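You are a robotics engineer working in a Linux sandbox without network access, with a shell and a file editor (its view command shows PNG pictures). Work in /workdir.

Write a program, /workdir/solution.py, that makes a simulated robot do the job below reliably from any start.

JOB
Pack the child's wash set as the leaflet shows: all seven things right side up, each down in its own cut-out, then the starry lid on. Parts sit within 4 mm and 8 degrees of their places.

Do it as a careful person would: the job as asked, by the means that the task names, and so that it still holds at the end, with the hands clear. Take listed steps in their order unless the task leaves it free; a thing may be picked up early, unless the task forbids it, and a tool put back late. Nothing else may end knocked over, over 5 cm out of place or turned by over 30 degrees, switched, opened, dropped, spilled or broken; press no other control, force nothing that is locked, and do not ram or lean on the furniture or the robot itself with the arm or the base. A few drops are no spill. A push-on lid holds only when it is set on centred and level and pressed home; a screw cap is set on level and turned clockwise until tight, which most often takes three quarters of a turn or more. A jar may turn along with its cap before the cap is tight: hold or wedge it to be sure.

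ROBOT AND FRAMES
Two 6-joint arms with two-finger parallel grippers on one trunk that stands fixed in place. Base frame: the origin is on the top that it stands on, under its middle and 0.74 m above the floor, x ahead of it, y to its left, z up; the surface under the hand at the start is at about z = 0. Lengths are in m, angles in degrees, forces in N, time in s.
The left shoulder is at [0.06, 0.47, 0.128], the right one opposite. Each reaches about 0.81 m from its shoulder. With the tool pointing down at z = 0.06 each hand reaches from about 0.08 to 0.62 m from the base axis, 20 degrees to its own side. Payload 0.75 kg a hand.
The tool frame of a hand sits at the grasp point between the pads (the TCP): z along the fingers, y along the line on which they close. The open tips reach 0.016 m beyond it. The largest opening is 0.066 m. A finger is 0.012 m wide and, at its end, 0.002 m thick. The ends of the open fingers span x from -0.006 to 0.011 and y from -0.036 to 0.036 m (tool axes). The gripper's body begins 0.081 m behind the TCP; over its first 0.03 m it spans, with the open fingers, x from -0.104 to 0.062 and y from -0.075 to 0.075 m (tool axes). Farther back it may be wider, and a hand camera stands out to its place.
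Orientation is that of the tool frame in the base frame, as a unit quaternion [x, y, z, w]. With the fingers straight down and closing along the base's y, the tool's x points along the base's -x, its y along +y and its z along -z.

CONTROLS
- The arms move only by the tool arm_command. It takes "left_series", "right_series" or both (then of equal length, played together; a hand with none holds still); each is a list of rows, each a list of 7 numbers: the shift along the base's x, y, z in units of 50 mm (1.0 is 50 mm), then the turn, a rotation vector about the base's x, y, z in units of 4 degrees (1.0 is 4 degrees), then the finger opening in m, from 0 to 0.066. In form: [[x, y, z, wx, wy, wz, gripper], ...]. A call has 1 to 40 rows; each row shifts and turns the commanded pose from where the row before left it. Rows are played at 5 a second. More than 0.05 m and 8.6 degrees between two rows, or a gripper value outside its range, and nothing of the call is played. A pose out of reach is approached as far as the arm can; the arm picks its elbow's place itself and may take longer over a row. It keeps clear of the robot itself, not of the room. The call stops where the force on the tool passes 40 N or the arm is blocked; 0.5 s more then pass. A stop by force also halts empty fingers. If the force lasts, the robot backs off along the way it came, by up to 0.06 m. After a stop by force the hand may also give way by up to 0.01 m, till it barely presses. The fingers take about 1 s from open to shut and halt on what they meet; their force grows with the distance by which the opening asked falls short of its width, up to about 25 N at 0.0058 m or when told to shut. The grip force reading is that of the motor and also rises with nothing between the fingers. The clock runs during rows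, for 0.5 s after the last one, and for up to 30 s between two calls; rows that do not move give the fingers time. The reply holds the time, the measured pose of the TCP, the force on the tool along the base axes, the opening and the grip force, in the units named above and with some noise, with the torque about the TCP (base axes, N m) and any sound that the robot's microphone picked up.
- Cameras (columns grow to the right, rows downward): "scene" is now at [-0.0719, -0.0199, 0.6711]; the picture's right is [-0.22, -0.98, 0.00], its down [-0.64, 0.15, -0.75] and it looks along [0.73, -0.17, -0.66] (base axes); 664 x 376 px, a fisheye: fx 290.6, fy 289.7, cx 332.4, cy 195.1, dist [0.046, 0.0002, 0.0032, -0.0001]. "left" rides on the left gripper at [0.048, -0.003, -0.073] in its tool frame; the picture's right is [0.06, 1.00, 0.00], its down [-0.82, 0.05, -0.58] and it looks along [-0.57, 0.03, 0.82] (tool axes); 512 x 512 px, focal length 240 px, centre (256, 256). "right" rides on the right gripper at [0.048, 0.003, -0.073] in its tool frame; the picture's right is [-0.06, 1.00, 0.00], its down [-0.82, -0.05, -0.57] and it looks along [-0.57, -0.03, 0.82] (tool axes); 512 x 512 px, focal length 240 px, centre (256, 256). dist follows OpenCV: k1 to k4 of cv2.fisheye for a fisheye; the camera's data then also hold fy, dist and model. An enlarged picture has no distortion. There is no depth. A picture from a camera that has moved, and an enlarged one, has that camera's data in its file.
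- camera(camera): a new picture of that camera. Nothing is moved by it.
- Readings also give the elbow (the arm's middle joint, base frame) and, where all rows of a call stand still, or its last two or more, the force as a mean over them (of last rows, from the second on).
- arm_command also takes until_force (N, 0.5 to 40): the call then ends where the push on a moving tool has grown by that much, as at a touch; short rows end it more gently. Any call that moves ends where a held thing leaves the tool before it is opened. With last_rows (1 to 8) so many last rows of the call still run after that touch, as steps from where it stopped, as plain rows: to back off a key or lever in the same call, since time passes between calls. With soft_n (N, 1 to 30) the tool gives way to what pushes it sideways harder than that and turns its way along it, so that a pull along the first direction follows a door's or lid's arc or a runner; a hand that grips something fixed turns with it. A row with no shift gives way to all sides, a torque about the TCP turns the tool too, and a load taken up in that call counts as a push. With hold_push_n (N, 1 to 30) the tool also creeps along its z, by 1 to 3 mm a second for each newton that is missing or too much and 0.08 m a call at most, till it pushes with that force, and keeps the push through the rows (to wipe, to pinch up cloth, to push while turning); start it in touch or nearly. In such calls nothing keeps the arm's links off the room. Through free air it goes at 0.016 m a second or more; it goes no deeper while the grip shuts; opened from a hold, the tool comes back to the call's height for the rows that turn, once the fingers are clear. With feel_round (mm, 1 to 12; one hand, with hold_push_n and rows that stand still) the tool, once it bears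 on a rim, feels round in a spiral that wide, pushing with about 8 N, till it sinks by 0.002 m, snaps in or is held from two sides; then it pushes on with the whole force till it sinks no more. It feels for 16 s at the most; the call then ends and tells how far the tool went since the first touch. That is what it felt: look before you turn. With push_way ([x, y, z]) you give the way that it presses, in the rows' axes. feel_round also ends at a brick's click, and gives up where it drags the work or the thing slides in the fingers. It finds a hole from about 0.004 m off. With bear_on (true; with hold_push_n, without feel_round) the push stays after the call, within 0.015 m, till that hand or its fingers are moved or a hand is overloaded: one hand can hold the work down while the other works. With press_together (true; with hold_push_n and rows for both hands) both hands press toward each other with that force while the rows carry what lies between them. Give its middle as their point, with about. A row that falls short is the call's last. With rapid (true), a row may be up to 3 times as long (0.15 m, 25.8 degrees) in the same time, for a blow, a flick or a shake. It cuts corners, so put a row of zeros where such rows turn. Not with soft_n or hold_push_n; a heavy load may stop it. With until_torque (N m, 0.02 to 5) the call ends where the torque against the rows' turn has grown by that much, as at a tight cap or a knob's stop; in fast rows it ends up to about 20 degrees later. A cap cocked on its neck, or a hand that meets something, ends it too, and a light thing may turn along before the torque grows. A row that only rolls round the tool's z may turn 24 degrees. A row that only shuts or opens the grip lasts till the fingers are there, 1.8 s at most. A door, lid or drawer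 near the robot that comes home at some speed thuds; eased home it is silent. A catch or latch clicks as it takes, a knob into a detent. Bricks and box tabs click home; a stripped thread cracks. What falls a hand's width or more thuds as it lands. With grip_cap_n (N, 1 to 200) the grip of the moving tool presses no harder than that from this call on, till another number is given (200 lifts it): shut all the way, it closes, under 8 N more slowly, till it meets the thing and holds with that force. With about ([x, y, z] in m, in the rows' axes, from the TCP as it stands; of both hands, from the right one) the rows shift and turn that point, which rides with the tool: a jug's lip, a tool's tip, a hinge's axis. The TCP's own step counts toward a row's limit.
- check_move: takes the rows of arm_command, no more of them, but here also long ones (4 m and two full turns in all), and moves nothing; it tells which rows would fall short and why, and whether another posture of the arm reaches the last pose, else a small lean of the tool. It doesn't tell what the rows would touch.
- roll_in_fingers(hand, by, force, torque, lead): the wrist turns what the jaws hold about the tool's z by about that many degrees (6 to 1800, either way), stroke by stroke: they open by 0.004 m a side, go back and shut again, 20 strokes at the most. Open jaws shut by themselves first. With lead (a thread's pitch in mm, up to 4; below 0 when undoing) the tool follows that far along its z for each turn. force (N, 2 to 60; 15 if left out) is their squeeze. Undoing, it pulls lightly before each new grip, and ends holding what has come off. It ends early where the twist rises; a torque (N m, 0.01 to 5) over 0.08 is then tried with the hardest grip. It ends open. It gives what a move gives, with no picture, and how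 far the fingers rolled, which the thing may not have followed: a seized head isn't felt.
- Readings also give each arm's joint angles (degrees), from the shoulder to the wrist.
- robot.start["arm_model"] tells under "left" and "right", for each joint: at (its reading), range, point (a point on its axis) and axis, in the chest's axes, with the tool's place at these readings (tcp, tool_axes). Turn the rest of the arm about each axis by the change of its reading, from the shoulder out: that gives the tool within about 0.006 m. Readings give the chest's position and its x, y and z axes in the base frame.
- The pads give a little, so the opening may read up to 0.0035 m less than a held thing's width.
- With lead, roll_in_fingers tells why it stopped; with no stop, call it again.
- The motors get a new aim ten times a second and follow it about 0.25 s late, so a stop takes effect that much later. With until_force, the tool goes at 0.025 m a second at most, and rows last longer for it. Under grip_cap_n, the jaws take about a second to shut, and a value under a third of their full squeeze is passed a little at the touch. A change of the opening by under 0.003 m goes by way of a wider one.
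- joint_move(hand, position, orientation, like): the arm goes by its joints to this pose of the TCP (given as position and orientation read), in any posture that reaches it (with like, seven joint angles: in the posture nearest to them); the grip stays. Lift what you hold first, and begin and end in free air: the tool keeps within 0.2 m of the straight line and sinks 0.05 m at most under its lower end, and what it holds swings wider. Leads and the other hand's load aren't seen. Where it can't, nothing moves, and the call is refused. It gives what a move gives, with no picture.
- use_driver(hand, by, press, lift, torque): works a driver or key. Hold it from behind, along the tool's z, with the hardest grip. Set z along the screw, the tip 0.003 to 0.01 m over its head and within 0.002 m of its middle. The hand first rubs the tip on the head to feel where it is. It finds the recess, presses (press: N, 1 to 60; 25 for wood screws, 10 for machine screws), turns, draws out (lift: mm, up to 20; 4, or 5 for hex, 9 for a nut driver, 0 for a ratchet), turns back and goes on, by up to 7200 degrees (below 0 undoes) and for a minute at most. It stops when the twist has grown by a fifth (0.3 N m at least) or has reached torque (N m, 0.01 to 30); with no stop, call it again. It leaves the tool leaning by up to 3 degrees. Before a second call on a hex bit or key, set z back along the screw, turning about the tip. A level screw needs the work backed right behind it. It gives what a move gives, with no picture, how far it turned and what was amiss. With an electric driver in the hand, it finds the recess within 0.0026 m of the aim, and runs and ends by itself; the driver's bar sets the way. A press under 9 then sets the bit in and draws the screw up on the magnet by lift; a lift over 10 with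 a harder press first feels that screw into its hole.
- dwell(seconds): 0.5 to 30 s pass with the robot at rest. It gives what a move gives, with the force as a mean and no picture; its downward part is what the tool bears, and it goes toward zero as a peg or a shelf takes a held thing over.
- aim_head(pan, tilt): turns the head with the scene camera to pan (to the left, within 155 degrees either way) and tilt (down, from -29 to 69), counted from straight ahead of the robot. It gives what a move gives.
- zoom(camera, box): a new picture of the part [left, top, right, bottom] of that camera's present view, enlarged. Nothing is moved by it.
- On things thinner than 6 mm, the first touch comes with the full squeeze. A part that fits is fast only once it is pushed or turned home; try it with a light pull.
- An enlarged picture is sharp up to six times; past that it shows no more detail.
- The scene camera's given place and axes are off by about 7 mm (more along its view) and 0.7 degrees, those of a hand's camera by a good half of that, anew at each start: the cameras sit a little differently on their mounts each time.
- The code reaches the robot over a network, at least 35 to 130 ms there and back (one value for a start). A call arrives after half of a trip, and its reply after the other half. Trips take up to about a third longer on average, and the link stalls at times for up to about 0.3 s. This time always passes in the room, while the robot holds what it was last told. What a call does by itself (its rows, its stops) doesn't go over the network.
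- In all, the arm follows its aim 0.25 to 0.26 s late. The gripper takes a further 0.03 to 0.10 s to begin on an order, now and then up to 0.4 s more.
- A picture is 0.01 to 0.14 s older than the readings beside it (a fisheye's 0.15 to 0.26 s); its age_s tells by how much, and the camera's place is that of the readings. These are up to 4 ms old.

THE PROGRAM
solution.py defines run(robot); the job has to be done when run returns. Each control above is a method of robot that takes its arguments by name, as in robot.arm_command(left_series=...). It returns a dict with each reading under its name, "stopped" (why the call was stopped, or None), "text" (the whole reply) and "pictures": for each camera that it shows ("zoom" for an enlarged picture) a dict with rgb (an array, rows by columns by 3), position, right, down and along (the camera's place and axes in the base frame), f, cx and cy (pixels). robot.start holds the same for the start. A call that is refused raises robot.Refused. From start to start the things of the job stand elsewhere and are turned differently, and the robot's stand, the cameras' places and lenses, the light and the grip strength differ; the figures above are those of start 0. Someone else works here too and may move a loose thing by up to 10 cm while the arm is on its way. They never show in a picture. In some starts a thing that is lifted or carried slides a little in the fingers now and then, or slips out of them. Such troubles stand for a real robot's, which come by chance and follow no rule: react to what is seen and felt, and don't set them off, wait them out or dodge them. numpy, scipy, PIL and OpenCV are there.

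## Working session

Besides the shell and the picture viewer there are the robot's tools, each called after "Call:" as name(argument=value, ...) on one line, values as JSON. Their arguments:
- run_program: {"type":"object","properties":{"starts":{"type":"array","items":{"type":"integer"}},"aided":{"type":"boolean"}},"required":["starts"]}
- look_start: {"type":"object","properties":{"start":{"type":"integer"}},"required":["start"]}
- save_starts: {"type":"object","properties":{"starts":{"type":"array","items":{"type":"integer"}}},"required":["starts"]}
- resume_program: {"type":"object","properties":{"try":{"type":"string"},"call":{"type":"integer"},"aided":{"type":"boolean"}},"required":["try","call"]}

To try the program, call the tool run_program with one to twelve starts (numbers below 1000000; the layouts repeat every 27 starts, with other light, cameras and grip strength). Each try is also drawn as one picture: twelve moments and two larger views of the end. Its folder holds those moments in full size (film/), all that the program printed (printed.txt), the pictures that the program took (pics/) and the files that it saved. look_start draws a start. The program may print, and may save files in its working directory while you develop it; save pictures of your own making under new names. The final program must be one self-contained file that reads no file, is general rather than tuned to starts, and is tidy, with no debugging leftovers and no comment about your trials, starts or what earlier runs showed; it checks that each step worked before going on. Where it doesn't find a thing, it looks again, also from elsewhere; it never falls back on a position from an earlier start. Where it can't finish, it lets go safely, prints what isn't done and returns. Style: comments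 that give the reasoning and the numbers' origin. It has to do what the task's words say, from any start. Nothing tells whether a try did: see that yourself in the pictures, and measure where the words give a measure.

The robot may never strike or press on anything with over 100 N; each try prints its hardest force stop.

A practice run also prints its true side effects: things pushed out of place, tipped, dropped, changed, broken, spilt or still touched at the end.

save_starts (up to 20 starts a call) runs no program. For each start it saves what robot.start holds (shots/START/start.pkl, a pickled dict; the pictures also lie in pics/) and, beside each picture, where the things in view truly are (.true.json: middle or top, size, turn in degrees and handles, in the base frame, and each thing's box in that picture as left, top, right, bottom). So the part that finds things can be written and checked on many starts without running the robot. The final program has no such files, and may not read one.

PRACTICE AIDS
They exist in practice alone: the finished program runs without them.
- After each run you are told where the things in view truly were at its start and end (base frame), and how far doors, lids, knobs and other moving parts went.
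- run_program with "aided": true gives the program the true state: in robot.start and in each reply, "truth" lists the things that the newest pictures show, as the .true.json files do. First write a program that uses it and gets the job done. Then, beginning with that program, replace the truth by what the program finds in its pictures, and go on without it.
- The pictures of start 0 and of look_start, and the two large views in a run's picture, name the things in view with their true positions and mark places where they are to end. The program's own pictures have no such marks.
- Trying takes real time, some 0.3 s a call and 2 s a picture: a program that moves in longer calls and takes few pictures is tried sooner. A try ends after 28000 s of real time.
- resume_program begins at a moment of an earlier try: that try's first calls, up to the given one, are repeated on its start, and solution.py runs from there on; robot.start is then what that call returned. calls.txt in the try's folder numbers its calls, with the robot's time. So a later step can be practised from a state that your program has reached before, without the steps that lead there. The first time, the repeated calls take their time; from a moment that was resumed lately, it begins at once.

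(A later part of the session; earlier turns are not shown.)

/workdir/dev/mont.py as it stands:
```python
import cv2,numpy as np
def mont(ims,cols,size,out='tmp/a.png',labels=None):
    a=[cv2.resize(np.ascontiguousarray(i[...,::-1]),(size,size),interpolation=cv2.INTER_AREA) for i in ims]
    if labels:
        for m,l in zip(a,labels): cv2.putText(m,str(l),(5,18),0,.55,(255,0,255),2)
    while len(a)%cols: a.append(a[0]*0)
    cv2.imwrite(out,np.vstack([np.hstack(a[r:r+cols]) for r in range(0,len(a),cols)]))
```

```bash
cd /workdir && cat src/50_plan.py
```

```text
# --------------------------------------------------------------------------------------
# Keeping clear, and choosing grasps
# --------------------------------------------------------------------------------------

CLEAR = 66.0        # height for carrying: 18 mm over the box's rim, the highest thing near
LEANS = (0, 8, 16, 24, 30, 36, -8, -16, -24)


class Obstacles:
    """Upright or tilted blocks, each grown by a margin for what isn't known about it."""

    def __init__(self, table, without=(), box_open=False):
        blocks = []

        def add(place, corners, margin):
            low, high = np.min(corners, 0), np.max(corners, 0)
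            blocks.append((inverse(place @ pose((low + high) / 2)), (high - low) / 2, margin))

        base = np.eye(4)
        add(base, [(-500, -900, -100), (1200, 900, 0)], 3)                  # the table's top
        add(base, [(0, 0, 0), (0, 0, 700)], 45)                             # the head's pole
        add(base, [(-20, -20, -50), (20, 20, -20)], 60)                     # and its foot
        for y in (-470, 470):                                               # the arms' bases
            add(base, [(-15, y - 75, 0), (135, y + 75, 25)], 35)
            add(base, [(60, y, 0), (60, y, 130)], 80)
        # Walls stand 20 mm or more beyond the table; to its right is another, full of things.
        left, far, right = (table.edges.get(name) or usual
                            for name, usual in (('left', 560), ('far', 780), ('right', 580)))
        add(base, [(-500, left + 20, 0), (1200, left + 300, 900)], 12)
        add(base, [(far + 20, -900, 0), (far + 300, 900, 900)], 12)
        add(base, [(150, -right - 300, 0), (1200, -right - 20, 280)], 10)
        if table.leaflet is not None:
            add(table.leaflet @ pose(ry=27), [(0, -210, 0), (100, 210, 297)], 12)
        if table.box_place is not None and box_open:
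            for x, y in ((1, 0), (-1, 0), (0, 1), (0, -1)):
                wall = rectangle(*((20, 235) if x else (300, 20)), 140 * x, 107.5 * y)
                add(table.box_place, np.vstack([at_height(wall, 0), at_height(wall, Box.RIM)]), 0)
            loose = table.contents(table.box_place)
        else:
            loose = [(table.box, table.box_place)] if table.box_place is not None else []
        for shape, place in loose + list(table.places.items()):
            if shape not in without:
                for solid in shape.solids:
                    add(place, solid.corners, 2)
        frames, self.halves, self.margins = (np.array(column) for column in zip(*blocks))
        self.axes, self.origins = frames[:, :3, :3].reshape(-1, 3).T, frames[:, :3, 3].ravel()

    def distances(self, points):
        """From each point to each block; negative inside."""
        beyond = abs(points @ self.axes + self.origins).reshape(len(points), -1, 3) - self.halves
        outside = np.maximum(beyond, 0)
        deepest = np.maximum(np.maximum(beyond[..., 0], beyond[..., 1]), beyond[..., 2])
        return np.sqrt(np.einsum('ijk,ijk->ij', outside, outside)) + np.minimum(deepest, 0) - self.margins

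    def gap(self, arm, T, q, body):
        """The least gap to the gripper's points (body, in the tool frame) and the links."""
        shoulder, elbow, wrist, tool = joint_frames(arm.side, q)
        links = np.vstack([apply(shoulder, [(0, 0, 290)]), apply(tool, [(0, 0, -150)]),
                           np.linspace(elbow[:3, 3], wrist[:3, 3], 6)])
        return min(self.distances(apply(T, body)).min(), self.distances(links).min() - 40)


def gripper_points(opening):
    """The fingers and, filling out the span given for the body, a cross of three blocks."""
    fingers = Fingers(opening)
    sections = [fingers.section(back, side) for side in (-1, 1)
                for back in (0, 6, 12, 18, 24, 28, 32, 36, 42, 52, 66)]
    rail, camera, bracket = rectangle(52, 150, 2), rectangle(24, 28, 52), rectangle(46, 48, -81)
    blocks = [at_height(outline, z) for outline, heights in
              ((rail, (-81, -108)), (camera, (-64, -88)), (bracket, (-92, -138))) for z in heights]
    return np.vstack(sections + blocks + [[section[1:3].mean(0) for section in sections],
                                          flat_border(rail, -81, 35)[0]])


def outline_points(thing):
    low, high = thing.corners.min(0), thing.corners.max(0)
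    outline = rectangle(*thing.size[:2], *(low + high)[:2] / 2)
    return np.vstack([at_height(outline, 0), flat_border(outline, 0, 30)[0]])


def grasp_of(thing, yaw, lean, roll=0):
    """The tool's pose in the thing's frame: leaning along the thing, and rolled across it.

    The camera sees 65 mm behind the fingers, so a longer thing is held nearer to that end.
    """
    back = max(thing.size[0] / 2 - 58, 0) if thing is not LID else 0
    tips = (-back, 0, thing.grip_z + 0.087 * abs(lean) + 0.15 * abs(roll))
    return (pose((thing.grip_x, 0, 0), rz=yaw) @ pose(tips, rx=roll) @ tool_pose((0, 0, 0), 0, lean)
            @ pose(-Fingers.TIP))


def raised_clear(T, lowest):
    """A tool pose lifted straight up till a point at the height lowest is at CLEAR."""
    return shifted(T, [0, 0, CLEAR - lowest])


def comfortable(q):
    """Within the joints' ranges, with some degrees to spare for corrections."""
    return q is not None and 27 < q[2] < 170 and q[1] < 66 and 15 < q[4] < 119 and abs(q[5]) < 167


def strain(arm, T, lift, body, obstacles):
    """How awkward a pose at the table is, with the rise over it: about 0 to 3, or infinite."""
    above = shifted(T, [0, 0, lift])
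    q, q_above = arm.solve(T), arm.solve(above)
    if not (comfortable(q) and comfortable(q_above)) or abs(q[5] - q_above[5]) > 90:
        return np.inf
    gap = obstacles.gap(arm, T, q, body)
    if gap < -4:
        return np.inf
    lean = 180 - tilt_of(T)
    stretch = max(50 - min(q[2], q_above[2]), 0)
    return (lean / 33) ** 2 + (stretch / 25) ** 2 + 1.2 * np.exp(-gap / 2.5) + (q[5] / 400) ** 2


class Move:
    """One pick and put: the arm, its grasp and opening, the thing's pose to be, and the cost."""

    def __init__(self, cost, arm=None, grasp=None, opening=None, goal=None):
        self.cost, self.arm, self.grasp, self.opening, self.goal = cost, arm, grasp, opening, goal


class Planner:
    """Finds the easiest way to get a thing from where it lies to its place in the box."""

    def __init__(self, table, arms, thing):
        self.table, self.arms, self.thing = table, arms, thing
        self.start, self.home = table.places[thing], table.box_place @ HOMES[thing]
        in_box = thing is not LID and (abs(apply(inverse(table.box_place), self.start[:3, 3])[:2]) < [130, 98]).all()
        self.outside = Obstacles(table, [thing])
        self.inside = Obstacles(table, [thing], box_open=thing is not LID)
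        self.around_start = self.inside if in_box else self.outside
        self.yaws = range(0, 360, 360 // ROUND if thing.turns == ROUND or thing is LID else 180)
        self.openings = [min(thing.width + room, WIDEST) for room in (18, 8)]
        self.bodies = {opening: gripper_points(opening) for opening in self.openings + [thing.width + 3]}
        self.known = {}

    def cost(self, arm, place, key, yaw, lean, roll, opening, obstacles):
        key = (arm, key, yaw % 360, lean, roll, opening)
            lift = CLEAR - place[2, 3]
            self.known[key] = strain(arm, place @ grasp_of(self.thing, yaw, lean, roll), lift,
                                     self.bodies[opening], obstacles)

    def best(self, start, start_key, goal, goal_key, limit=np.inf):
        """The cheapest single move under a limit. The keys name the poses, to spare work."""
        best = Move(limit)
        before = self.around_start if start_key == 'start' else self.outside
        after = self.inside if goal_key == 'home' else self.outside
        turns = range(0, 360, 360 // self.thing.turns)
        # A rolled grasp reaches farther but holds askew; it only serves to fetch a thing nearer.
        rolls = (0, 8, -8, 15, -15) if goal_key != 'home' and len(self.yaws) == 2 else (0,)
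        for arm in self.arms:
            for lean in LEANS:
                if 2 * (lean / 33) ** 2 >= best.cost:
                    continue
                for yaw in self.yaws:
                    pick, roll, opening = min(
                        (self.cost(arm, start, start_key, yaw, lean, roll, opening, before)
                         + 0.4 * narrow + abs(roll) / 10, roll, opening)
                        for roll in rolls for narrow, opening in enumerate(self.openings))
                    if pick >= best.cost:
                        continue
                    for turn in turns:
                        cost = pick + self.cost(arm, goal, goal_key, yaw + turn, lean, 0,
                                                self.thing.width + 3, after) + 0.1 * (lean < 0)
                        if cost < best.cost:
                            best = Move(cost, arm, grasp_of(self.thing, yaw, lean, roll), opening,
                                        goal @ pose(rz=turn))
        return best

    def free_spots(self):
        """Poses on the table between the two arms where the thing would have room."""
        outline = outline_points(self.thing)
        spots = [pose((x, y, 0), rz=yaw) for x in range(100, 540, 40) for y in range(-240, 300, 40)
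                 for yaw in (range(0, 360 // self.thing.turns, 30))]
        spots = [s for s in spots if self.outside.distances(apply(s, outline))[:, 1:].min() > 14]
        return sorted(spots, key=lambda s: np.linalg.norm((s[:2, 3] - [260, 0]) * [0.6, 1]))

    def plan(self, detour=1.5):
        """Straight home if that is easy enough, else to a spot from which it will be."""
        best = self.best(self.start, 'start', self.home, 'home')
        best.final, total = True, best.cost
        for n, spot in enumerate(self.free_spots() if total > detour + 1 else []):
            if total <= detour + 1 or (n > 250 and np.isfinite(total)):
                break
            onward = self.best(spot, n, self.home, 'home', total - detour)
            if onward.arm:
                there = self.best(self.start, 'start', spot, n, total - detour - onward.cost)
                if there.arm:
                    best, total = there, there.cost + onward.cost + detour
                    best.final = False
        if not best.arm:
            raise Setback(f'no hand can get at the {self.thing.name} and its place')
        return best


def sweep(arm, goal, turn, via, share):
    """Tool poses, a row apart, along an arc about the shoulder, with the load kept level.

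    turn: of the tool about the vertical. via: a place on the way, or None, and share: how
    much of the turn is made before it.
    """
    start = arm.tool
    rest = to_step(pose(rz=-turn) @ goal @ inverse(start)) * [0, 0, 0, 1, 1, 1]
    stops = [(start[:3, 3], 0)] + ([] if via is None else [(via, share)]) + [(goal[:3, 3], 1)]
    stops = np.array([(np.hypot(x, y), np.arctan2(y, x), z, part)
                      for (x, y, z), part in ((place - arm.shoulder, part) for place, part in stops)])
    poses = []
    for a, b in zip(stops, stops[1:]):
        length = np.linalg.norm((b - a)[:3] * [1, max(a[0], b[0]), 1])
        count = int(max(length / 30, (b - a)[3] * np.hypot(turn, np.linalg.norm(rest)) / 6.5)) + 1
        for along in np.r_[np.arange(count) + 0.5, count] / count:      # half steps at both ends
            radius, azimuth, z, part = a + (b - a) * along
            T = pose(rz=turn * part) @ from_step(rest * part) @ start
            T[:3, 3] = arm.shoulder + [radius * np.cos(azimuth), radius * np.sin(azimuth), z]
            poses.append(T)
    return poses


def travel(arm, goal, obstacles):
    """Takes the hand, with what it holds, to a pose in free air by the first clear way."""
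    body = gripper_points(max(arm.opening, arm.asked))
    if arm.held:
        body = np.vstack([body, apply(arm.hold, outline_points(arm.held))])
    if arm.solve(goal) is None:
        raise Setback(f'the {arm.hand} arm is at the end of its reach')
    enough = min(8, obstacles.gap(arm, arm.tool, arm.joints, body) - 2,
                 obstacles.gap(arm, goal, arm.solve(goal), body) - 2)
    turn = wrap(yaw_of(goal @ pose(rz=90)) - yaw_of(arm.tool @ pose(rz=90)))
    height = max(arm.tool[2, 3], goal[2, 3])
    vias = [(None, 0)] + [(np.array([x, arm.side * y, z]), share)
                          for z in (height, max(height, 210)) for x, y in ((300, 200), (300, 80), (380, 330), (240, 300), (230, 130))
                          for share in (0.5, 0, 1)]
    best, best_gap = None, enough - 8
    for via, share in vias:
        for whole_turn in (turn, turn - np.copysign(360, turn)):
            path, gap = [arm.joints], np.inf
            for T in sweep(arm, goal, whole_turn, via, share):
                q = arm.solve(T)
                if q is None or q[2] < 20 or q[4] > 124 or abs(q[5]) > 174 or abs(q - path[-1]).max() > 30:
                    gap = -np.inf
                else:
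                    path.append(q)
                    gap = min(gap, obstacles.gap(arm, T, q, body))
                if gap <= best_gap:
                    break
            if gap > best_gap:
                best, best_gap = path[1:], gap
        if best_gap >= enough:
            break
    note('travel', arm.hand, goal[:3, 3], 'via', via, 'gap', best_gap, 'of', enough, 'rows', best and len(best))  #DBG
    if best is None:
        raise Setback(f'the {arm.hand} arm has no clear way')
    arm.follow(best)
```

```bash
cd /workdir && cat src/60_job.py
```

```text
# --------------------------------------------------------------------------------------
# The job
# --------------------------------------------------------------------------------------

NEAR = [6, 6, 6, 1.5, 1.5, 5]           # spread of a guess for a thing under the hand
TRACKED = [2, 2, 2, 0.5, 0.5, 0.5]      # and for one just seen, after a small move
GAP = 4.0                               # height over the edge at which a thing is lined up


def margin_round(shape, place, margin):
    """The corners of a block round a shape."""
    low, high = shape.corners.min(0), shape.corners.max(0)
    outline = rectangle(*(shape.size[:2] + 2 * margin), *(low + high)[:2] / 2)
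    return apply(place, np.vstack([at_height(outline, 0), at_height(outline, high[2])]))


def misfit(thing, place, goal):
    """How far, sideways, the worst corner of a thing's foot is from where it should be."""
    corners = np.zeros((1, 3)) if thing.turns == ROUND else outline_points(thing)[:4]
    return abs(apply(inverse(goal) @ place, corners) - corners)[:, :2].max()


def tool_to_bring(arm, place, goal):
    """The tool pose that brings the held thing from a place to a goal.

    A slight tilt does no harm and isn't measured well, so it is left as it is.
    """
    step = to_step(inverse(place) @ goal)
    step[3:5] *= abs(step[3:5]) > (0.3 if arm.held is LID else 1.2)
    step[5] *= arm.held.turns != ROUND
    return place @ from_step(step) @ inverse(place) @ arm.tool


class Job:
    def __init__(self, robot):
        self.robot, self.table = robot, Table(robot)
        self.arms = [Arm(robot, 'left'), Arm(robot, 'right')]
        self.lid_on = False

    # ---- getting ready

    def park(self, arm):
        """Up and to the side, where the head sees the whole table past it."""
        if not arm.in_step:
            arm.resume()
        goal = tool_pose((300, 400 * arm.side - 20, 300), 0)
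        if np.linalg.norm((arm.tool - goal)[:3, 3]) > 30:
            travel(arm, goal, Obstacles(self.table))

    def level(self, arm):
        """Learns how far the arm's readings are off, from a view of the box."""
        box, place = self.table.box, self.table.box_place
        way = unit((place[:3, 3] - arm.shoulder) * [1, 1, 0])
        for back, height, lean in ((75, 200, 15), (150, 180, 25), (230, 160, 35), (300, 150, 40)):
            view = tool_pose(place[:3, 3] - back * way + [0, 0, height], np.degrees(np.arctan2(way[1], way[0])), lean)
            q = arm.solve(view)
            if not comfortable(q) or q[2] < 45:
                continue
            arm.asked = WIDEST
            travel(arm, view, Obstacles(self.table))
            picture = arm.look()
            found = locate(box, picture, place, 60, range(-9, 10, 3), [15, 15, 15, 4, 4, 4],
                           picture.mask(self.table.contents(place), 12), (-10, 10), 20)
            note('level', arm.hand, found and (found.score, found.share, found.hits))  #DBG
            if found and found.share > 0.6:
                arm.correct(place @ inverse(found.place) @ arm.tool)
                note('   error', arm.shift, Rotation.from_matrix(arm.turn).as_rotvec(degrees=True))  #DBG
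                return
        raise Setback(f"the {arm.hand} hand's camera doesn't find the box")

    # ---- picking up

    def sight(self, arm, thing, move):
        """Finds the thing under the hovering hand, provided that nobody has moved it."""
        expected = self.table.places[thing]
        picture = arm.look(margin_round(thing, expected, 35))
        yaws = [0] if thing.turns == ROUND else [half + by for half in range(0, 360, 360 // thing.turns)
                                                  for by in (-6, -3, 0, 3, 6)]
        found = locate(thing, picture, expected, 24, yaws, NEAR, heights=(-6, 0, 6))
        note('sight', thing.name, found and (found.score, found.share, found.hits, to_step(inverse(expected) @ found.place)))  #DBG
        if not found or found.share < 0.5:
            raise Setback(f"the {thing.name} isn't where it was")
        if abs(yaw_of(inverse(expected) @ found.place)) > 90:       # a carton, the other way round
            move.grasp, move.goal = pose(rz=180) @ move.grasp, move.goal @ pose(rz=180)
        return found.place

    def track(self, arm, thing, place):
        """The thing's pose from a new picture, after a short move of the hand."""
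        picture = arm.look(margin_round(thing, place, 10))
        found = fit(thing, picture, place, [3, 3, 3, 1, 1, 1], (12, 8, 5, 3, 3))
        note('track', thing.name, found.share, found.hits, to_step(inverse(place) @ found.place))  #DBG
        if found.share < 0.4:
            raise Setback(f'I lost sight of the {thing.name}')
        return found.place

    def pick(self, thing, move):
        arm, expected = move.arm, self.table.places[thing]
        arm.asked = move.opening
        hover = raised_clear(expected @ move.grasp, expected[2, 3])
        travel(arm, hover, Obstacles(self.table))
        place = self.sight(arm, thing, move)
        # First to just over the thing, then round it, with a fresh look at each height.
        for height in (thing.size[2] - thing.grip_z + 6, 0):
            goal = shifted(place @ move.grasp, [0, 0, height])
            arm.settle(goal, 1.2)
            place = self.track(arm, thing, place)
        goal = place @ move.grasp
        if np.linalg.norm((goal - arm.tool)[:3, 3]) > 1.5:
            arm.settle(goal, 1.0)
        hold = inverse(arm.tool) @ place
        arm.grip(0)
        note('gripped', thing.name, arm.opening, to_step(move.grasp @ hold))  #DBG
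        if not -5 < arm.opening - thing.width < 4:      # the pads give by up to 3.5 mm
            raise Setback(f'the fingers closed to {arm.opening:.0f} mm on the {thing.name}')
        arm.held, arm.hold = thing, shifted(hold, [0, -apply(hold, [thing.grip_x, 0, thing.grip_z])[1], 0])
        arm.straight(shifted(arm.tool, [0, 0, CLEAR - expected[2, 3]]), free=False)
        self.check_grip(arm)
        if thing is not LID:
            self.find_held(arm, arm.look(margin_round(thing, arm.tool @ arm.hold, 12)), 4)

    def check_grip(self, arm):
        if arm.opening < arm.held.width - 6:
            raise Setback(f'the {arm.held.name} slipped out of the fingers')

    def find_held(self, arm, picture, doubt):
        """The held thing's pose. It may have slid between the pads, or swung about them."""
        thing, guess = arm.held, arm.tool @ arm.hold
        tips = inverse(arm.hold) @ pose(Fingers.TIP)
        spread = spread_about(tips, np.multiply(doubt, [1, 0.4, 1, 0.8, 1.5, 0.5]))
        best = fit(thing, picture, guess, spread, (12, 8, 5, 3, 3))
        slides = [pose((x, 0, z), ry=swing) for swing in (0, -10, 10, -22, 22)
                  for z in (0, 5) for x in (0, -6, 6)]
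        for slide in slides if best.share < 0.7 else []:
            found = fit(thing, picture, guess, spread_about(tips, [8, 2, 8, 6, 20, 3]),
                        (14, 10, 6, 4, 3, 3), start=guess @ tips @ slide @ inverse(tips))
            if found.share > best.share + 0.08:
                best = found
            if best.share > 0.8:
                break
        note('held', thing.name, best.share, best.hits, to_step(inverse(guess) @ best.place), 'sd', np.sqrt(np.diag(best.covariance)), arm.opening)  #DBG
        if best.share < 0.35:
            raise Setback(f"I can't make out the {thing.name} in the fingers")
        arm.hold = inverse(arm.tool) @ best.place
        return best.place

    # ---- putting down

    def carry(self, arm, goal):
        travel(arm, raised_clear(goal, goal[2, 3]) @ inverse(arm.hold), Obstacles(self.table, [arm.held]))
        self.check_grip(arm)

    def let_go(self, arm, room):
        """Opens by so many mm and rises till the fingertips are clear of everything."""
        width = arm.held.width if arm.held else arm.opening
        arm.held = None
        arm.grip(max(width + room, arm.asked))
        tips = apply(arm.tool, Fingers.TIP)[2]
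        if tips < CLEAR + 20:
            arm.straight(shifted(arm.tool, [0, 0, max(CLEAR + 8 - tips, 30)]), free=False)

    def put_on_table(self, arm, goal):
        thing = arm.held
        self.carry(arm, goal)
        if thing is not LID:
            self.find_held(arm, arm.look(margin_round(thing, arm.tool @ arm.hold, 12)), 2)
        # The table's height under the hand is known to some 6 mm only. The arm is soft, at
        # 0.5 N a mm, so aiming that much too low sets the thing down gently.
        arm.settle(shifted(goal, [0, 0, 14]) @ inverse(arm.hold), 2)
        arm.straight(shifted(goal, [0, 0, -6]) @ inverse(arm.hold), 5, free=False)
        self.table.places[thing] = goal
        self.let_go(arm, 10)

    def see_both(self, arm, box_place, home):
        """The held thing and the box, from one picture, so that the camera's errors cancel."""
        thing, table = arm.held, self.table
        picture = arm.look(np.vstack([margin_round(thing, arm.tool @ arm.hold, 10),
                                      margin_round(thing, box_place @ home, 60)]))
        place = self.find_held(arm, picture, 1)
        hidden = picture.mask([(thing, place)] + table.contents(box_place), 5)
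        found = fit(table.box, picture, box_place, spread_about(home, TRACKED), (10, 6, 4, 3, 3), hidden)
        note('box', found.share, found.hits, to_step(inverse(box_place @ home) @ found.place @ home), 'sd', np.sqrt(np.diag(found.covariance)))  #DBG
        if found.share < 0.35:
            raise Setback('I lost sight of the box')
        return place, found.place

    def lower_into(self, arm, see, box_place, home, depth):
        """Lines the held thing up just over its place and lowers it; again if it catches."""
        thing = arm.held
        place = arm.tool @ arm.hold
        over = home @ pose((0, 0, depth + GAP))
        for attempt in range(5):
            for look in range(7):
                goal = tool_to_bring(arm, place, box_place @ over)
                if look or attempt:
                    arm.settle(goal)
                else:           # the first move is a long one, and so is aimed a little high
                    arm.settle(shifted(goal, [0, 0, 3]), 1.0)
                self.check_grip(arm)
                place, box_place = see(arm, box_place, home)
                height = (inverse(box_place @ over) @ place)[2, 3]
                note('  lined', misfit(thing, place, box_place @ over), to_step(inverse(box_place @ over) @ place))  #DBG
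                if misfit(thing, place, box_place @ over) < 0.5 + 0.1 * look and height < 2.5:
                    break
            arm.nudge(tool_to_bring(arm, place, box_place @ home), free=False)
            place, box_place = see(arm, box_place, home)
            left = apply(inverse(box_place @ home) @ place, outline_points(thing))[:, 2].max()
            note('  lowered', left, to_step(inverse(box_place @ home) @ place), arm.force)  #DBG
            if left < depth - 4:
                if left > 2.5:
                    arm.nudge(shifted(arm.tool, [0, 0, -left]), free=False)
                return box_place
            arm.nudge(shifted(arm.tool, [0, 0, GAP + max(depth - left, 0)]), free=False)
            place, box_place = see(arm, box_place, home)
        raise Setback(f"the {thing.name} doesn't go down into its place")

    def put_in_box(self, arm, goal):
        thing, table = arm.held, self.table
        home = inverse(table.box_place) @ goal
        self.carry(arm, goal)
        picture = arm.look()
        place = self.find_held(arm, picture, 2)
        hidden = picture.mask([(thing, place)] + table.contents(table.box_place), 6)
        found = fit(table.box, picture, table.box_place, NEAR, (24, 24, 15, 8, 4, 3, 3), hidden)
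        if found.share < 0.75:
            other = locate(table.box, picture, table.box_place, 30, (-4, -2, 0, 2, 4), NEAR, hidden, (-5, 5), 8)
            found = max(found, other or found, key=lambda f: f.share)
        note('box sight', found and (found.score, found.share, found.hits, to_step(inverse(table.box_place) @ found.place)))  #DBG
        if not found or found.share < 0.5:
            raise Setback("the box isn't where it was")
        box_place = self.lower_into(arm, self.see_both, found.place, home, Box.INSERT - Box.FLOOR)
        self.let_go(arm, 4)     # the box's wall leaves some fingers no more room than this
        self.check_seat(arm, thing, box_place, home)

    def check_seat(self, arm, thing, box_place, home):
        table = self.table
        picture = arm.look(margin_round(thing, box_place @ home, 90))
        hidden = picture.mask([(thing, box_place @ home)] + table.contents(box_place), 6)
        box_place = fit(table.box, picture, box_place, NEAR, (12, 8, 5, 3, 3), hidden).place
        found = fit(thing, picture, box_place @ home, [2, 2, 4, 2, 2, 2], (10, 8, 5, 3, 3))
        off = inverse(box_place @ home) @ found.place
        note('seat', thing.name, found.share, found.hits, to_step(off))  #DBG
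        if found.share < 0.35 or np.linalg.norm(off[:3, 3]) > 4 or tilt_of(off) > 5:
            raise Setback(f"the {thing.name} isn't down in its cut-out")
        table.set_packed(table.packed + [thing])
        del table.places[thing]

    # ---- the lid: it hides the box from the hand, so the head does the looking

    def see_lid(self, arm, box_place, home):
        table, guess = self.table, arm.tool @ arm.hold
        picture = table.head.look(np.vstack([margin_round(LID, guess, 15), margin_round(table.box, box_place, 15)]))
        picture.hidden |= arm_mask(picture, arm)
        beneath = picture.mask([(table.box, box_place)], 3) & (1 - picture.cover(apply(guess, LID.solids[0].corners[4:]), 0))
        found = fit(LID, picture, guess, [6, 6, 6, 2, 2, 2], (12, 8, 5, 3, 3), beneath)
        if found.share < 0.6:
            found = locate(LID, picture, guess, 30, range(-9, 10, 3), [6, 6, 10, 5, 5, 4], beneath, (-8, 8), 10)
        if not found:
            raise Setback('I lost sight of the lid')
        arm.hold = inverse(arm.tool) @ found.place
        box = fit(table.box, picture, box_place, [2, 2, 0.05, 0.02, 0.02, 1], (8, 5, 3, 3),
                  picture.mask([(LID, found.place)], 8))
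        note('lid', found.share, found.hits, to_step(inverse(guess) @ found.place), 'box', box.share, box.hits, to_step(inverse(box_place) @ box.place))  #DBG
        if box.share < 0.4:
            raise Setback("the box isn't where it was")
        return found.place, box.place

    def look_at_box(self):
        """The box's pose as exactly as the head can tell it."""
        table = self.table
        picture = table.head.look(margin_round(table.box, table.box_place, 15))
        found = fit(table.box, picture, table.box_place, ON_TABLE, (8, 5, 3, 3),
                    picture.mask(table.contents(table.box_place)))
        note('box close', found.share, found.hits, to_step(inverse(table.box_place) @ found.place))  #DBG
        return found.place

    def put_lid_on(self, arm, goal, box_place):
        self.carry(arm, goal)
        self.see_lid(arm, box_place, HOMES[LID])
        box_place = self.lower_into(arm, self.see_lid, box_place, HOMES[LID], Box.RIM - HOMES[LID][2, 3])
        self.table.places[LID] = box_place @ HOMES[LID]
        self.let_go(arm, 16)
        self.park(arm)
        self.check_lid(box_place)

    def check_lid(self, box_place):
        table = self.table
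        picture = table.head.look(margin_round(LID, box_place @ HOMES[LID], 25))
        lid = fit(LID, picture, box_place @ HOMES[LID], [3, 3, 6, 2, 2, 1], (10, 8, 5, 3, 3))
        box = fit(table.box, picture, box_place, [3, 3, 0.05, 0.02, 0.02, 1], (8, 5, 3, 3),
                  picture.mask([(LID, lid.place)], 8))
        off = inverse(box.place @ HOMES[LID]) @ lid.place
        note('lid seat', lid.share, box.share, to_step(off))  #DBG
        if lid.share < 0.4 or np.linalg.norm(off[:3, 3]) > 4 or tilt_of(off) > 1.5:
            raise Setback("the lid isn't down on the box")
        self.lid_on = True

    # ---- the whole

    def done(self, thing):
        return self.lid_on if thing is LID else thing in self.table.packed

    def advance(self, thing):
        """One look over the table and one move of the thing: home, or to where it can go home from."""
        for arm in self.arms:
            self.park(arm)
        self.table.survey(thing)
        box_place = self.look_at_box() if thing is LID else None
        move = Planner(self.table, self.arms, thing).plan()
        if not move.arm.levelled:
            self.level(move.arm)
            move = Planner(self.table, [arm for arm in self.arms], thing).plan()
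            if not move.arm.levelled:
                self.level(move.arm)
        note('MOVE', thing.name, move.arm.hand, move.cost, move.final, 'lean', 180 - tilt_of(move.grasp), 'opening', move.opening)  #DBG
        self.pick(thing, move)
        if not move.final:
            self.put_on_table(move.arm, move.goal)
        elif thing is LID:
            self.put_lid_on(move.arm, move.goal, box_place)
        else:
            self.put_in_box(move.arm, move.goal)

    def make_safe(self):
        """After a setback: sets down what is still held, and gets the hands clear of the table."""
        for arm in self.arms:
            try:
                if not arm.in_step:
                    arm.resume()
                if arm.held and arm.opening > arm.held.width - 6:
                    foot = (arm.tool @ arm.hold)[2, 3]
                    arm.straight(shifted(arm.tool, [0, 0, max(CLEAR - foot, 0)]), free=False)
                    self.put_on_table(arm, self.table.places[arm.held])
                elif apply(arm.tool, Fingers.TIP)[2] < CLEAR:
                    arm.held = None
                    self.let_go(arm, 4)
                arm.held = None
            except (Setback, self.robot.Refused) as trouble:
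                print(f'While getting clear: {trouble}.')

    def run(self):
        for arm in self.arms:
            self.park(arm)
            arm.find_fingertips()
        for thing in THINGS + [LID]:
            for _ in range(6):
                try:
                    self.advance(thing)
                except (Setback, self.robot.Refused) as trouble:
                    print(f'Setback: {trouble}.')
                    note('SETBACK', trouble)  #DBG
                    self.make_safe()
                if self.done(thing):
                    break
            else:
                break
        for arm in self.arms:
            self.park(arm)
        undone = [thing.name for thing in THINGS + [LID] if not self.done(thing)]
        print('Not done: ' + ', '.join(undone) + '.' if undone else 'The set is packed and the lid is on.')


def arm_mask(picture, arm):
    """What the gripper and forearm hide from the head."""
    _, elbow, wrist, _ = joint_frames(arm.side, arm.joints)
    cube = np.vstack([at_height(rectangle(90, 90), z) for z in (-45, 45)])
    elbow, wrist = elbow[:3, 3] + cube, wrist[:3, 3] + cube
    gripper = apply(arm.tool, gripper_points(arm.opening))
    return (picture.cover(gripper, 5) | picture.cover(np.vstack([elbow, wrist]))
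            | picture.cover(np.vstack([wrist, apply(arm.tool, cube - [0, 0, 130])])))
```

```bash
cd /workdir && cat tmp/t9.py tmp/t8.py tmp/e4.py dev/stat.py && cat dev/lib.py | head -60
```

```text
exec(open('dev/lib.py').read())
import json
names={'shampoo':'travel shampoo','soap carton':'honey soap carton','lid':'starry lid'}
class R: pass
def layout(s):
    r=R(); r.start=pickle.load(open(f'shots/{s}/start.pkl','rb')); tr={}
    for c in('scene','left','right'):
        j=json.load(open(f'shots/{s}/pics/000_{c}.true.json')); tr.update({t['name']:t for t in (j if isinstance(j,list) else j['things'])})
    P=lambda n:pose(np.r_[tr[n]['centre'][:2],0]*1e3,rz=tr[n]['yaw'])
    t=Table(r); t.box_place=P('wash set box'); t.edges={'left':565}
    if 'wash set leaflet' in tr: t.leaflet=P('wash set leaflet')@pose(rz=90)@pose((-96.5,0,0))
    t.places={th:P(names.get(th.name,th.name)) for th in THINGS+[LID] if names.get(th.name,th.name) in tr}
    t.edges['left']=max(565,max(X[1,3] for X in t.places.values())+100)
    return t,[Arm(r,'left'),Arm(r,'right')]
if __name__=='__main__':
  for s in map(int,sys.argv[1:]):
    t,arms=layout(s); o=[]; t0=time.time()
    for th in THINGS+[LID]:
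        if th not in t.places: o.append('?'); continue
        w=''
        try:
            for k in range(3):
                m=Planner(t,arms,th).plan(); T=t.places[th]@m.grasp
                w+='%s%+.0f/%.1f%s'%(m.arm.hand[0],np.degrees(np.arcsin(-m.grasp[2,0])),m.cost,'' if m.opening>=min(66,th.width+18) else 'n')
                if m.final: break
                t.places[th]=m.goal; w+='>'
        except Setback as e: w+='FAIL'
        o.append(w); del t.places[th]
        if th is not LID: t.set_packed(t.packed+[th])
    print(s,'  '.join(o),'%.0fs'%(time.time()-t0),flush=True)
exec(open('dev/lib.py').read())
class R:
    def __init__(s,log): s.log=log; s.start={'pictures':{'scene':log[0][4]}}; s.n=0
    def aim_head(s,**k): pass
    def camera(s,**k): return {'pictures':{'scene':s.log[0][4]}}
    def zoom(s,camera,box): s.n+=1; print(box); return {'pictures':{'zoom':s.log[2-s.n%2][4]}}
names={'shampoo':'travel shampoo','soap carton':'honey soap carton','lid':'starry lid'}
for s in (1,16,25,20):
    T,log=pickle.load(open(f'runs/008_start{s}/log.pkl','rb')); t=Table(R(log)); t0=time.time(); LOG.clear(); t.survey(THINGS[0]); print(s,time.time()-t0,t.head.gain); print('\n'.join(LOG))
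    b=T['wash set box']; W=pose(np.r_[b['centre'][:2],0]*1e3,rz=b['yaw'])@inverse(t.box_place)
    for th,X in t.places.items():
        b=T[names.get(th.name,th.name)]; print(th.name,to_step(inverse(pose(np.r_[b['centre'][:2],0]*1e3,rz=b['yaw']))@W@X).round(1),end='; ')
    print()
import random
def run(robot):
    job=Job(robot); table=job.table
    rnd=random.Random(int(abs(robot.start['left_position'][0])*1e5))
    try:
        for arm in job.arms:
            job.park(arm); arm.find_fingertips()
        table.survey(THINGS[0])
        for arm in job.arms:
            try: job.level(arm)
            except Setback as e: print(e)
            job.park(arm)
        for thing in THINGS:
            try:
                table.survey(thing)
                move=Planner(table,job.arms,thing).plan(); arm=move.arm
                job.pick(thing,move)
                real=arm.play
                def play(commands):
                    rows=arm.rows(commands); k=rnd.randrange(len(rows))
                    rows=[r[:6]+[(thing.width+8)/1000 if i>=k else 0.0] for i,r in enumerate(rows)]
                    arm.asked=thing.width+8
                    arm.take_readings(robot.arm_command(**{arm.hand+'_series':rows[:40]})); arm.in_step=False
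                    print('DROP',thing.name,k,len(rows),end=' ')
                arm.play=play
                try: travel(arm, raised_clear(move.goal, move.goal[2, 3]) @ inverse(arm.hold), Obstacles(table, [arm.held]))
                finally: arm.play=real
                arm.held=None
                job.park(arm)
                r=robot.camera(camera='scene'); next(COUNTER)
                t=[x for x in r['truth'] if x['name'].endswith(thing.name)]
                print([(x['centre'],x.get('tilt')) for x in t])
                if t:
                    c=np.array(t[0]['centre'])*1000
                    p=table.head.look(c+np.array([[-90,-90,0],[90,90,0],[90,-90,0],[-90,90,0]]))
                    cv2.imwrite('drop_%s.png'%thing.name.replace(' ','_'),np.clip(p.rgb[...,::-1],0,255).astype('u1'))
            except (Setback,robot.Refused) as e:
                print('setback',thing.name,e); job.make_safe()
                for arm in job.arms: job.park(arm)
    finally:
        dbg_save()
# python3 dev/stat.py RUNPREFIX : per insertion: looks, lowerings, nudges, misfit at lowering
import sys,glob,re
for d in sorted(glob.glob('/workdir/runs/'+sys.argv[1]+'*'),key=lambda s:int(s.split('start')[-1])):
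    out=[];cur=None
    for l in open(d+'/log.txt'):
        w=l.split()
        if len(w)<2: continue
        if w[1]=='MOVE':
            cur=dict(n=w[2][:5]+('' if 'True' in l else '*')+('R' if ' right ' in l else ''),looks=0,low=[],nud=0,last=0); out.append(cur)
        elif cur is None: continue
        elif w[1]=='lined': cur['looks']+=1; cur['last']=float(w[2])
        elif w[1]=='lowered': cur['low'].append('%.1f>%.0f'%(cur['last'],float(w[2])))
        elif w[1]=='settle': cur['nud']+=1
        elif w[1]=='SETBACK': cur['low'].append('!')
    print(d.split('/')[-1],' | '.join('%s %d/%d %s'%(c['n'],c['looks'],c['nud'],','.join(c['low'])) for c in out))
import glob,pickle,sys,time
for f in sorted(glob.glob('/workdir/src/[1-8]*.py')): exec(compile(open(f).read(),f,'exec'))
np.set_printoptions(precision=2,suppress=True,linewidth=200)
sys.path.insert(0,'/workdir/dev')
from mont import mont
def overlay(p,scale=1):
    im=cv2.resize(np.clip(p.rgb,0,255).astype('u1'),None,fx=scale,fy=scale)
    for px,seen,found,hits,*_ in p.draw:
        for a,b,f,h in zip(px,seen,found,hits):
            q=tuple((((b if h else a)+.5)*scale*16-8).astype(int).tolist())
            cv2.circle(im,q,20,(0,255,0) if h else (255,0,0) if f else (0,0,255),-1,cv2.LINE_AA,4)
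    return im
```

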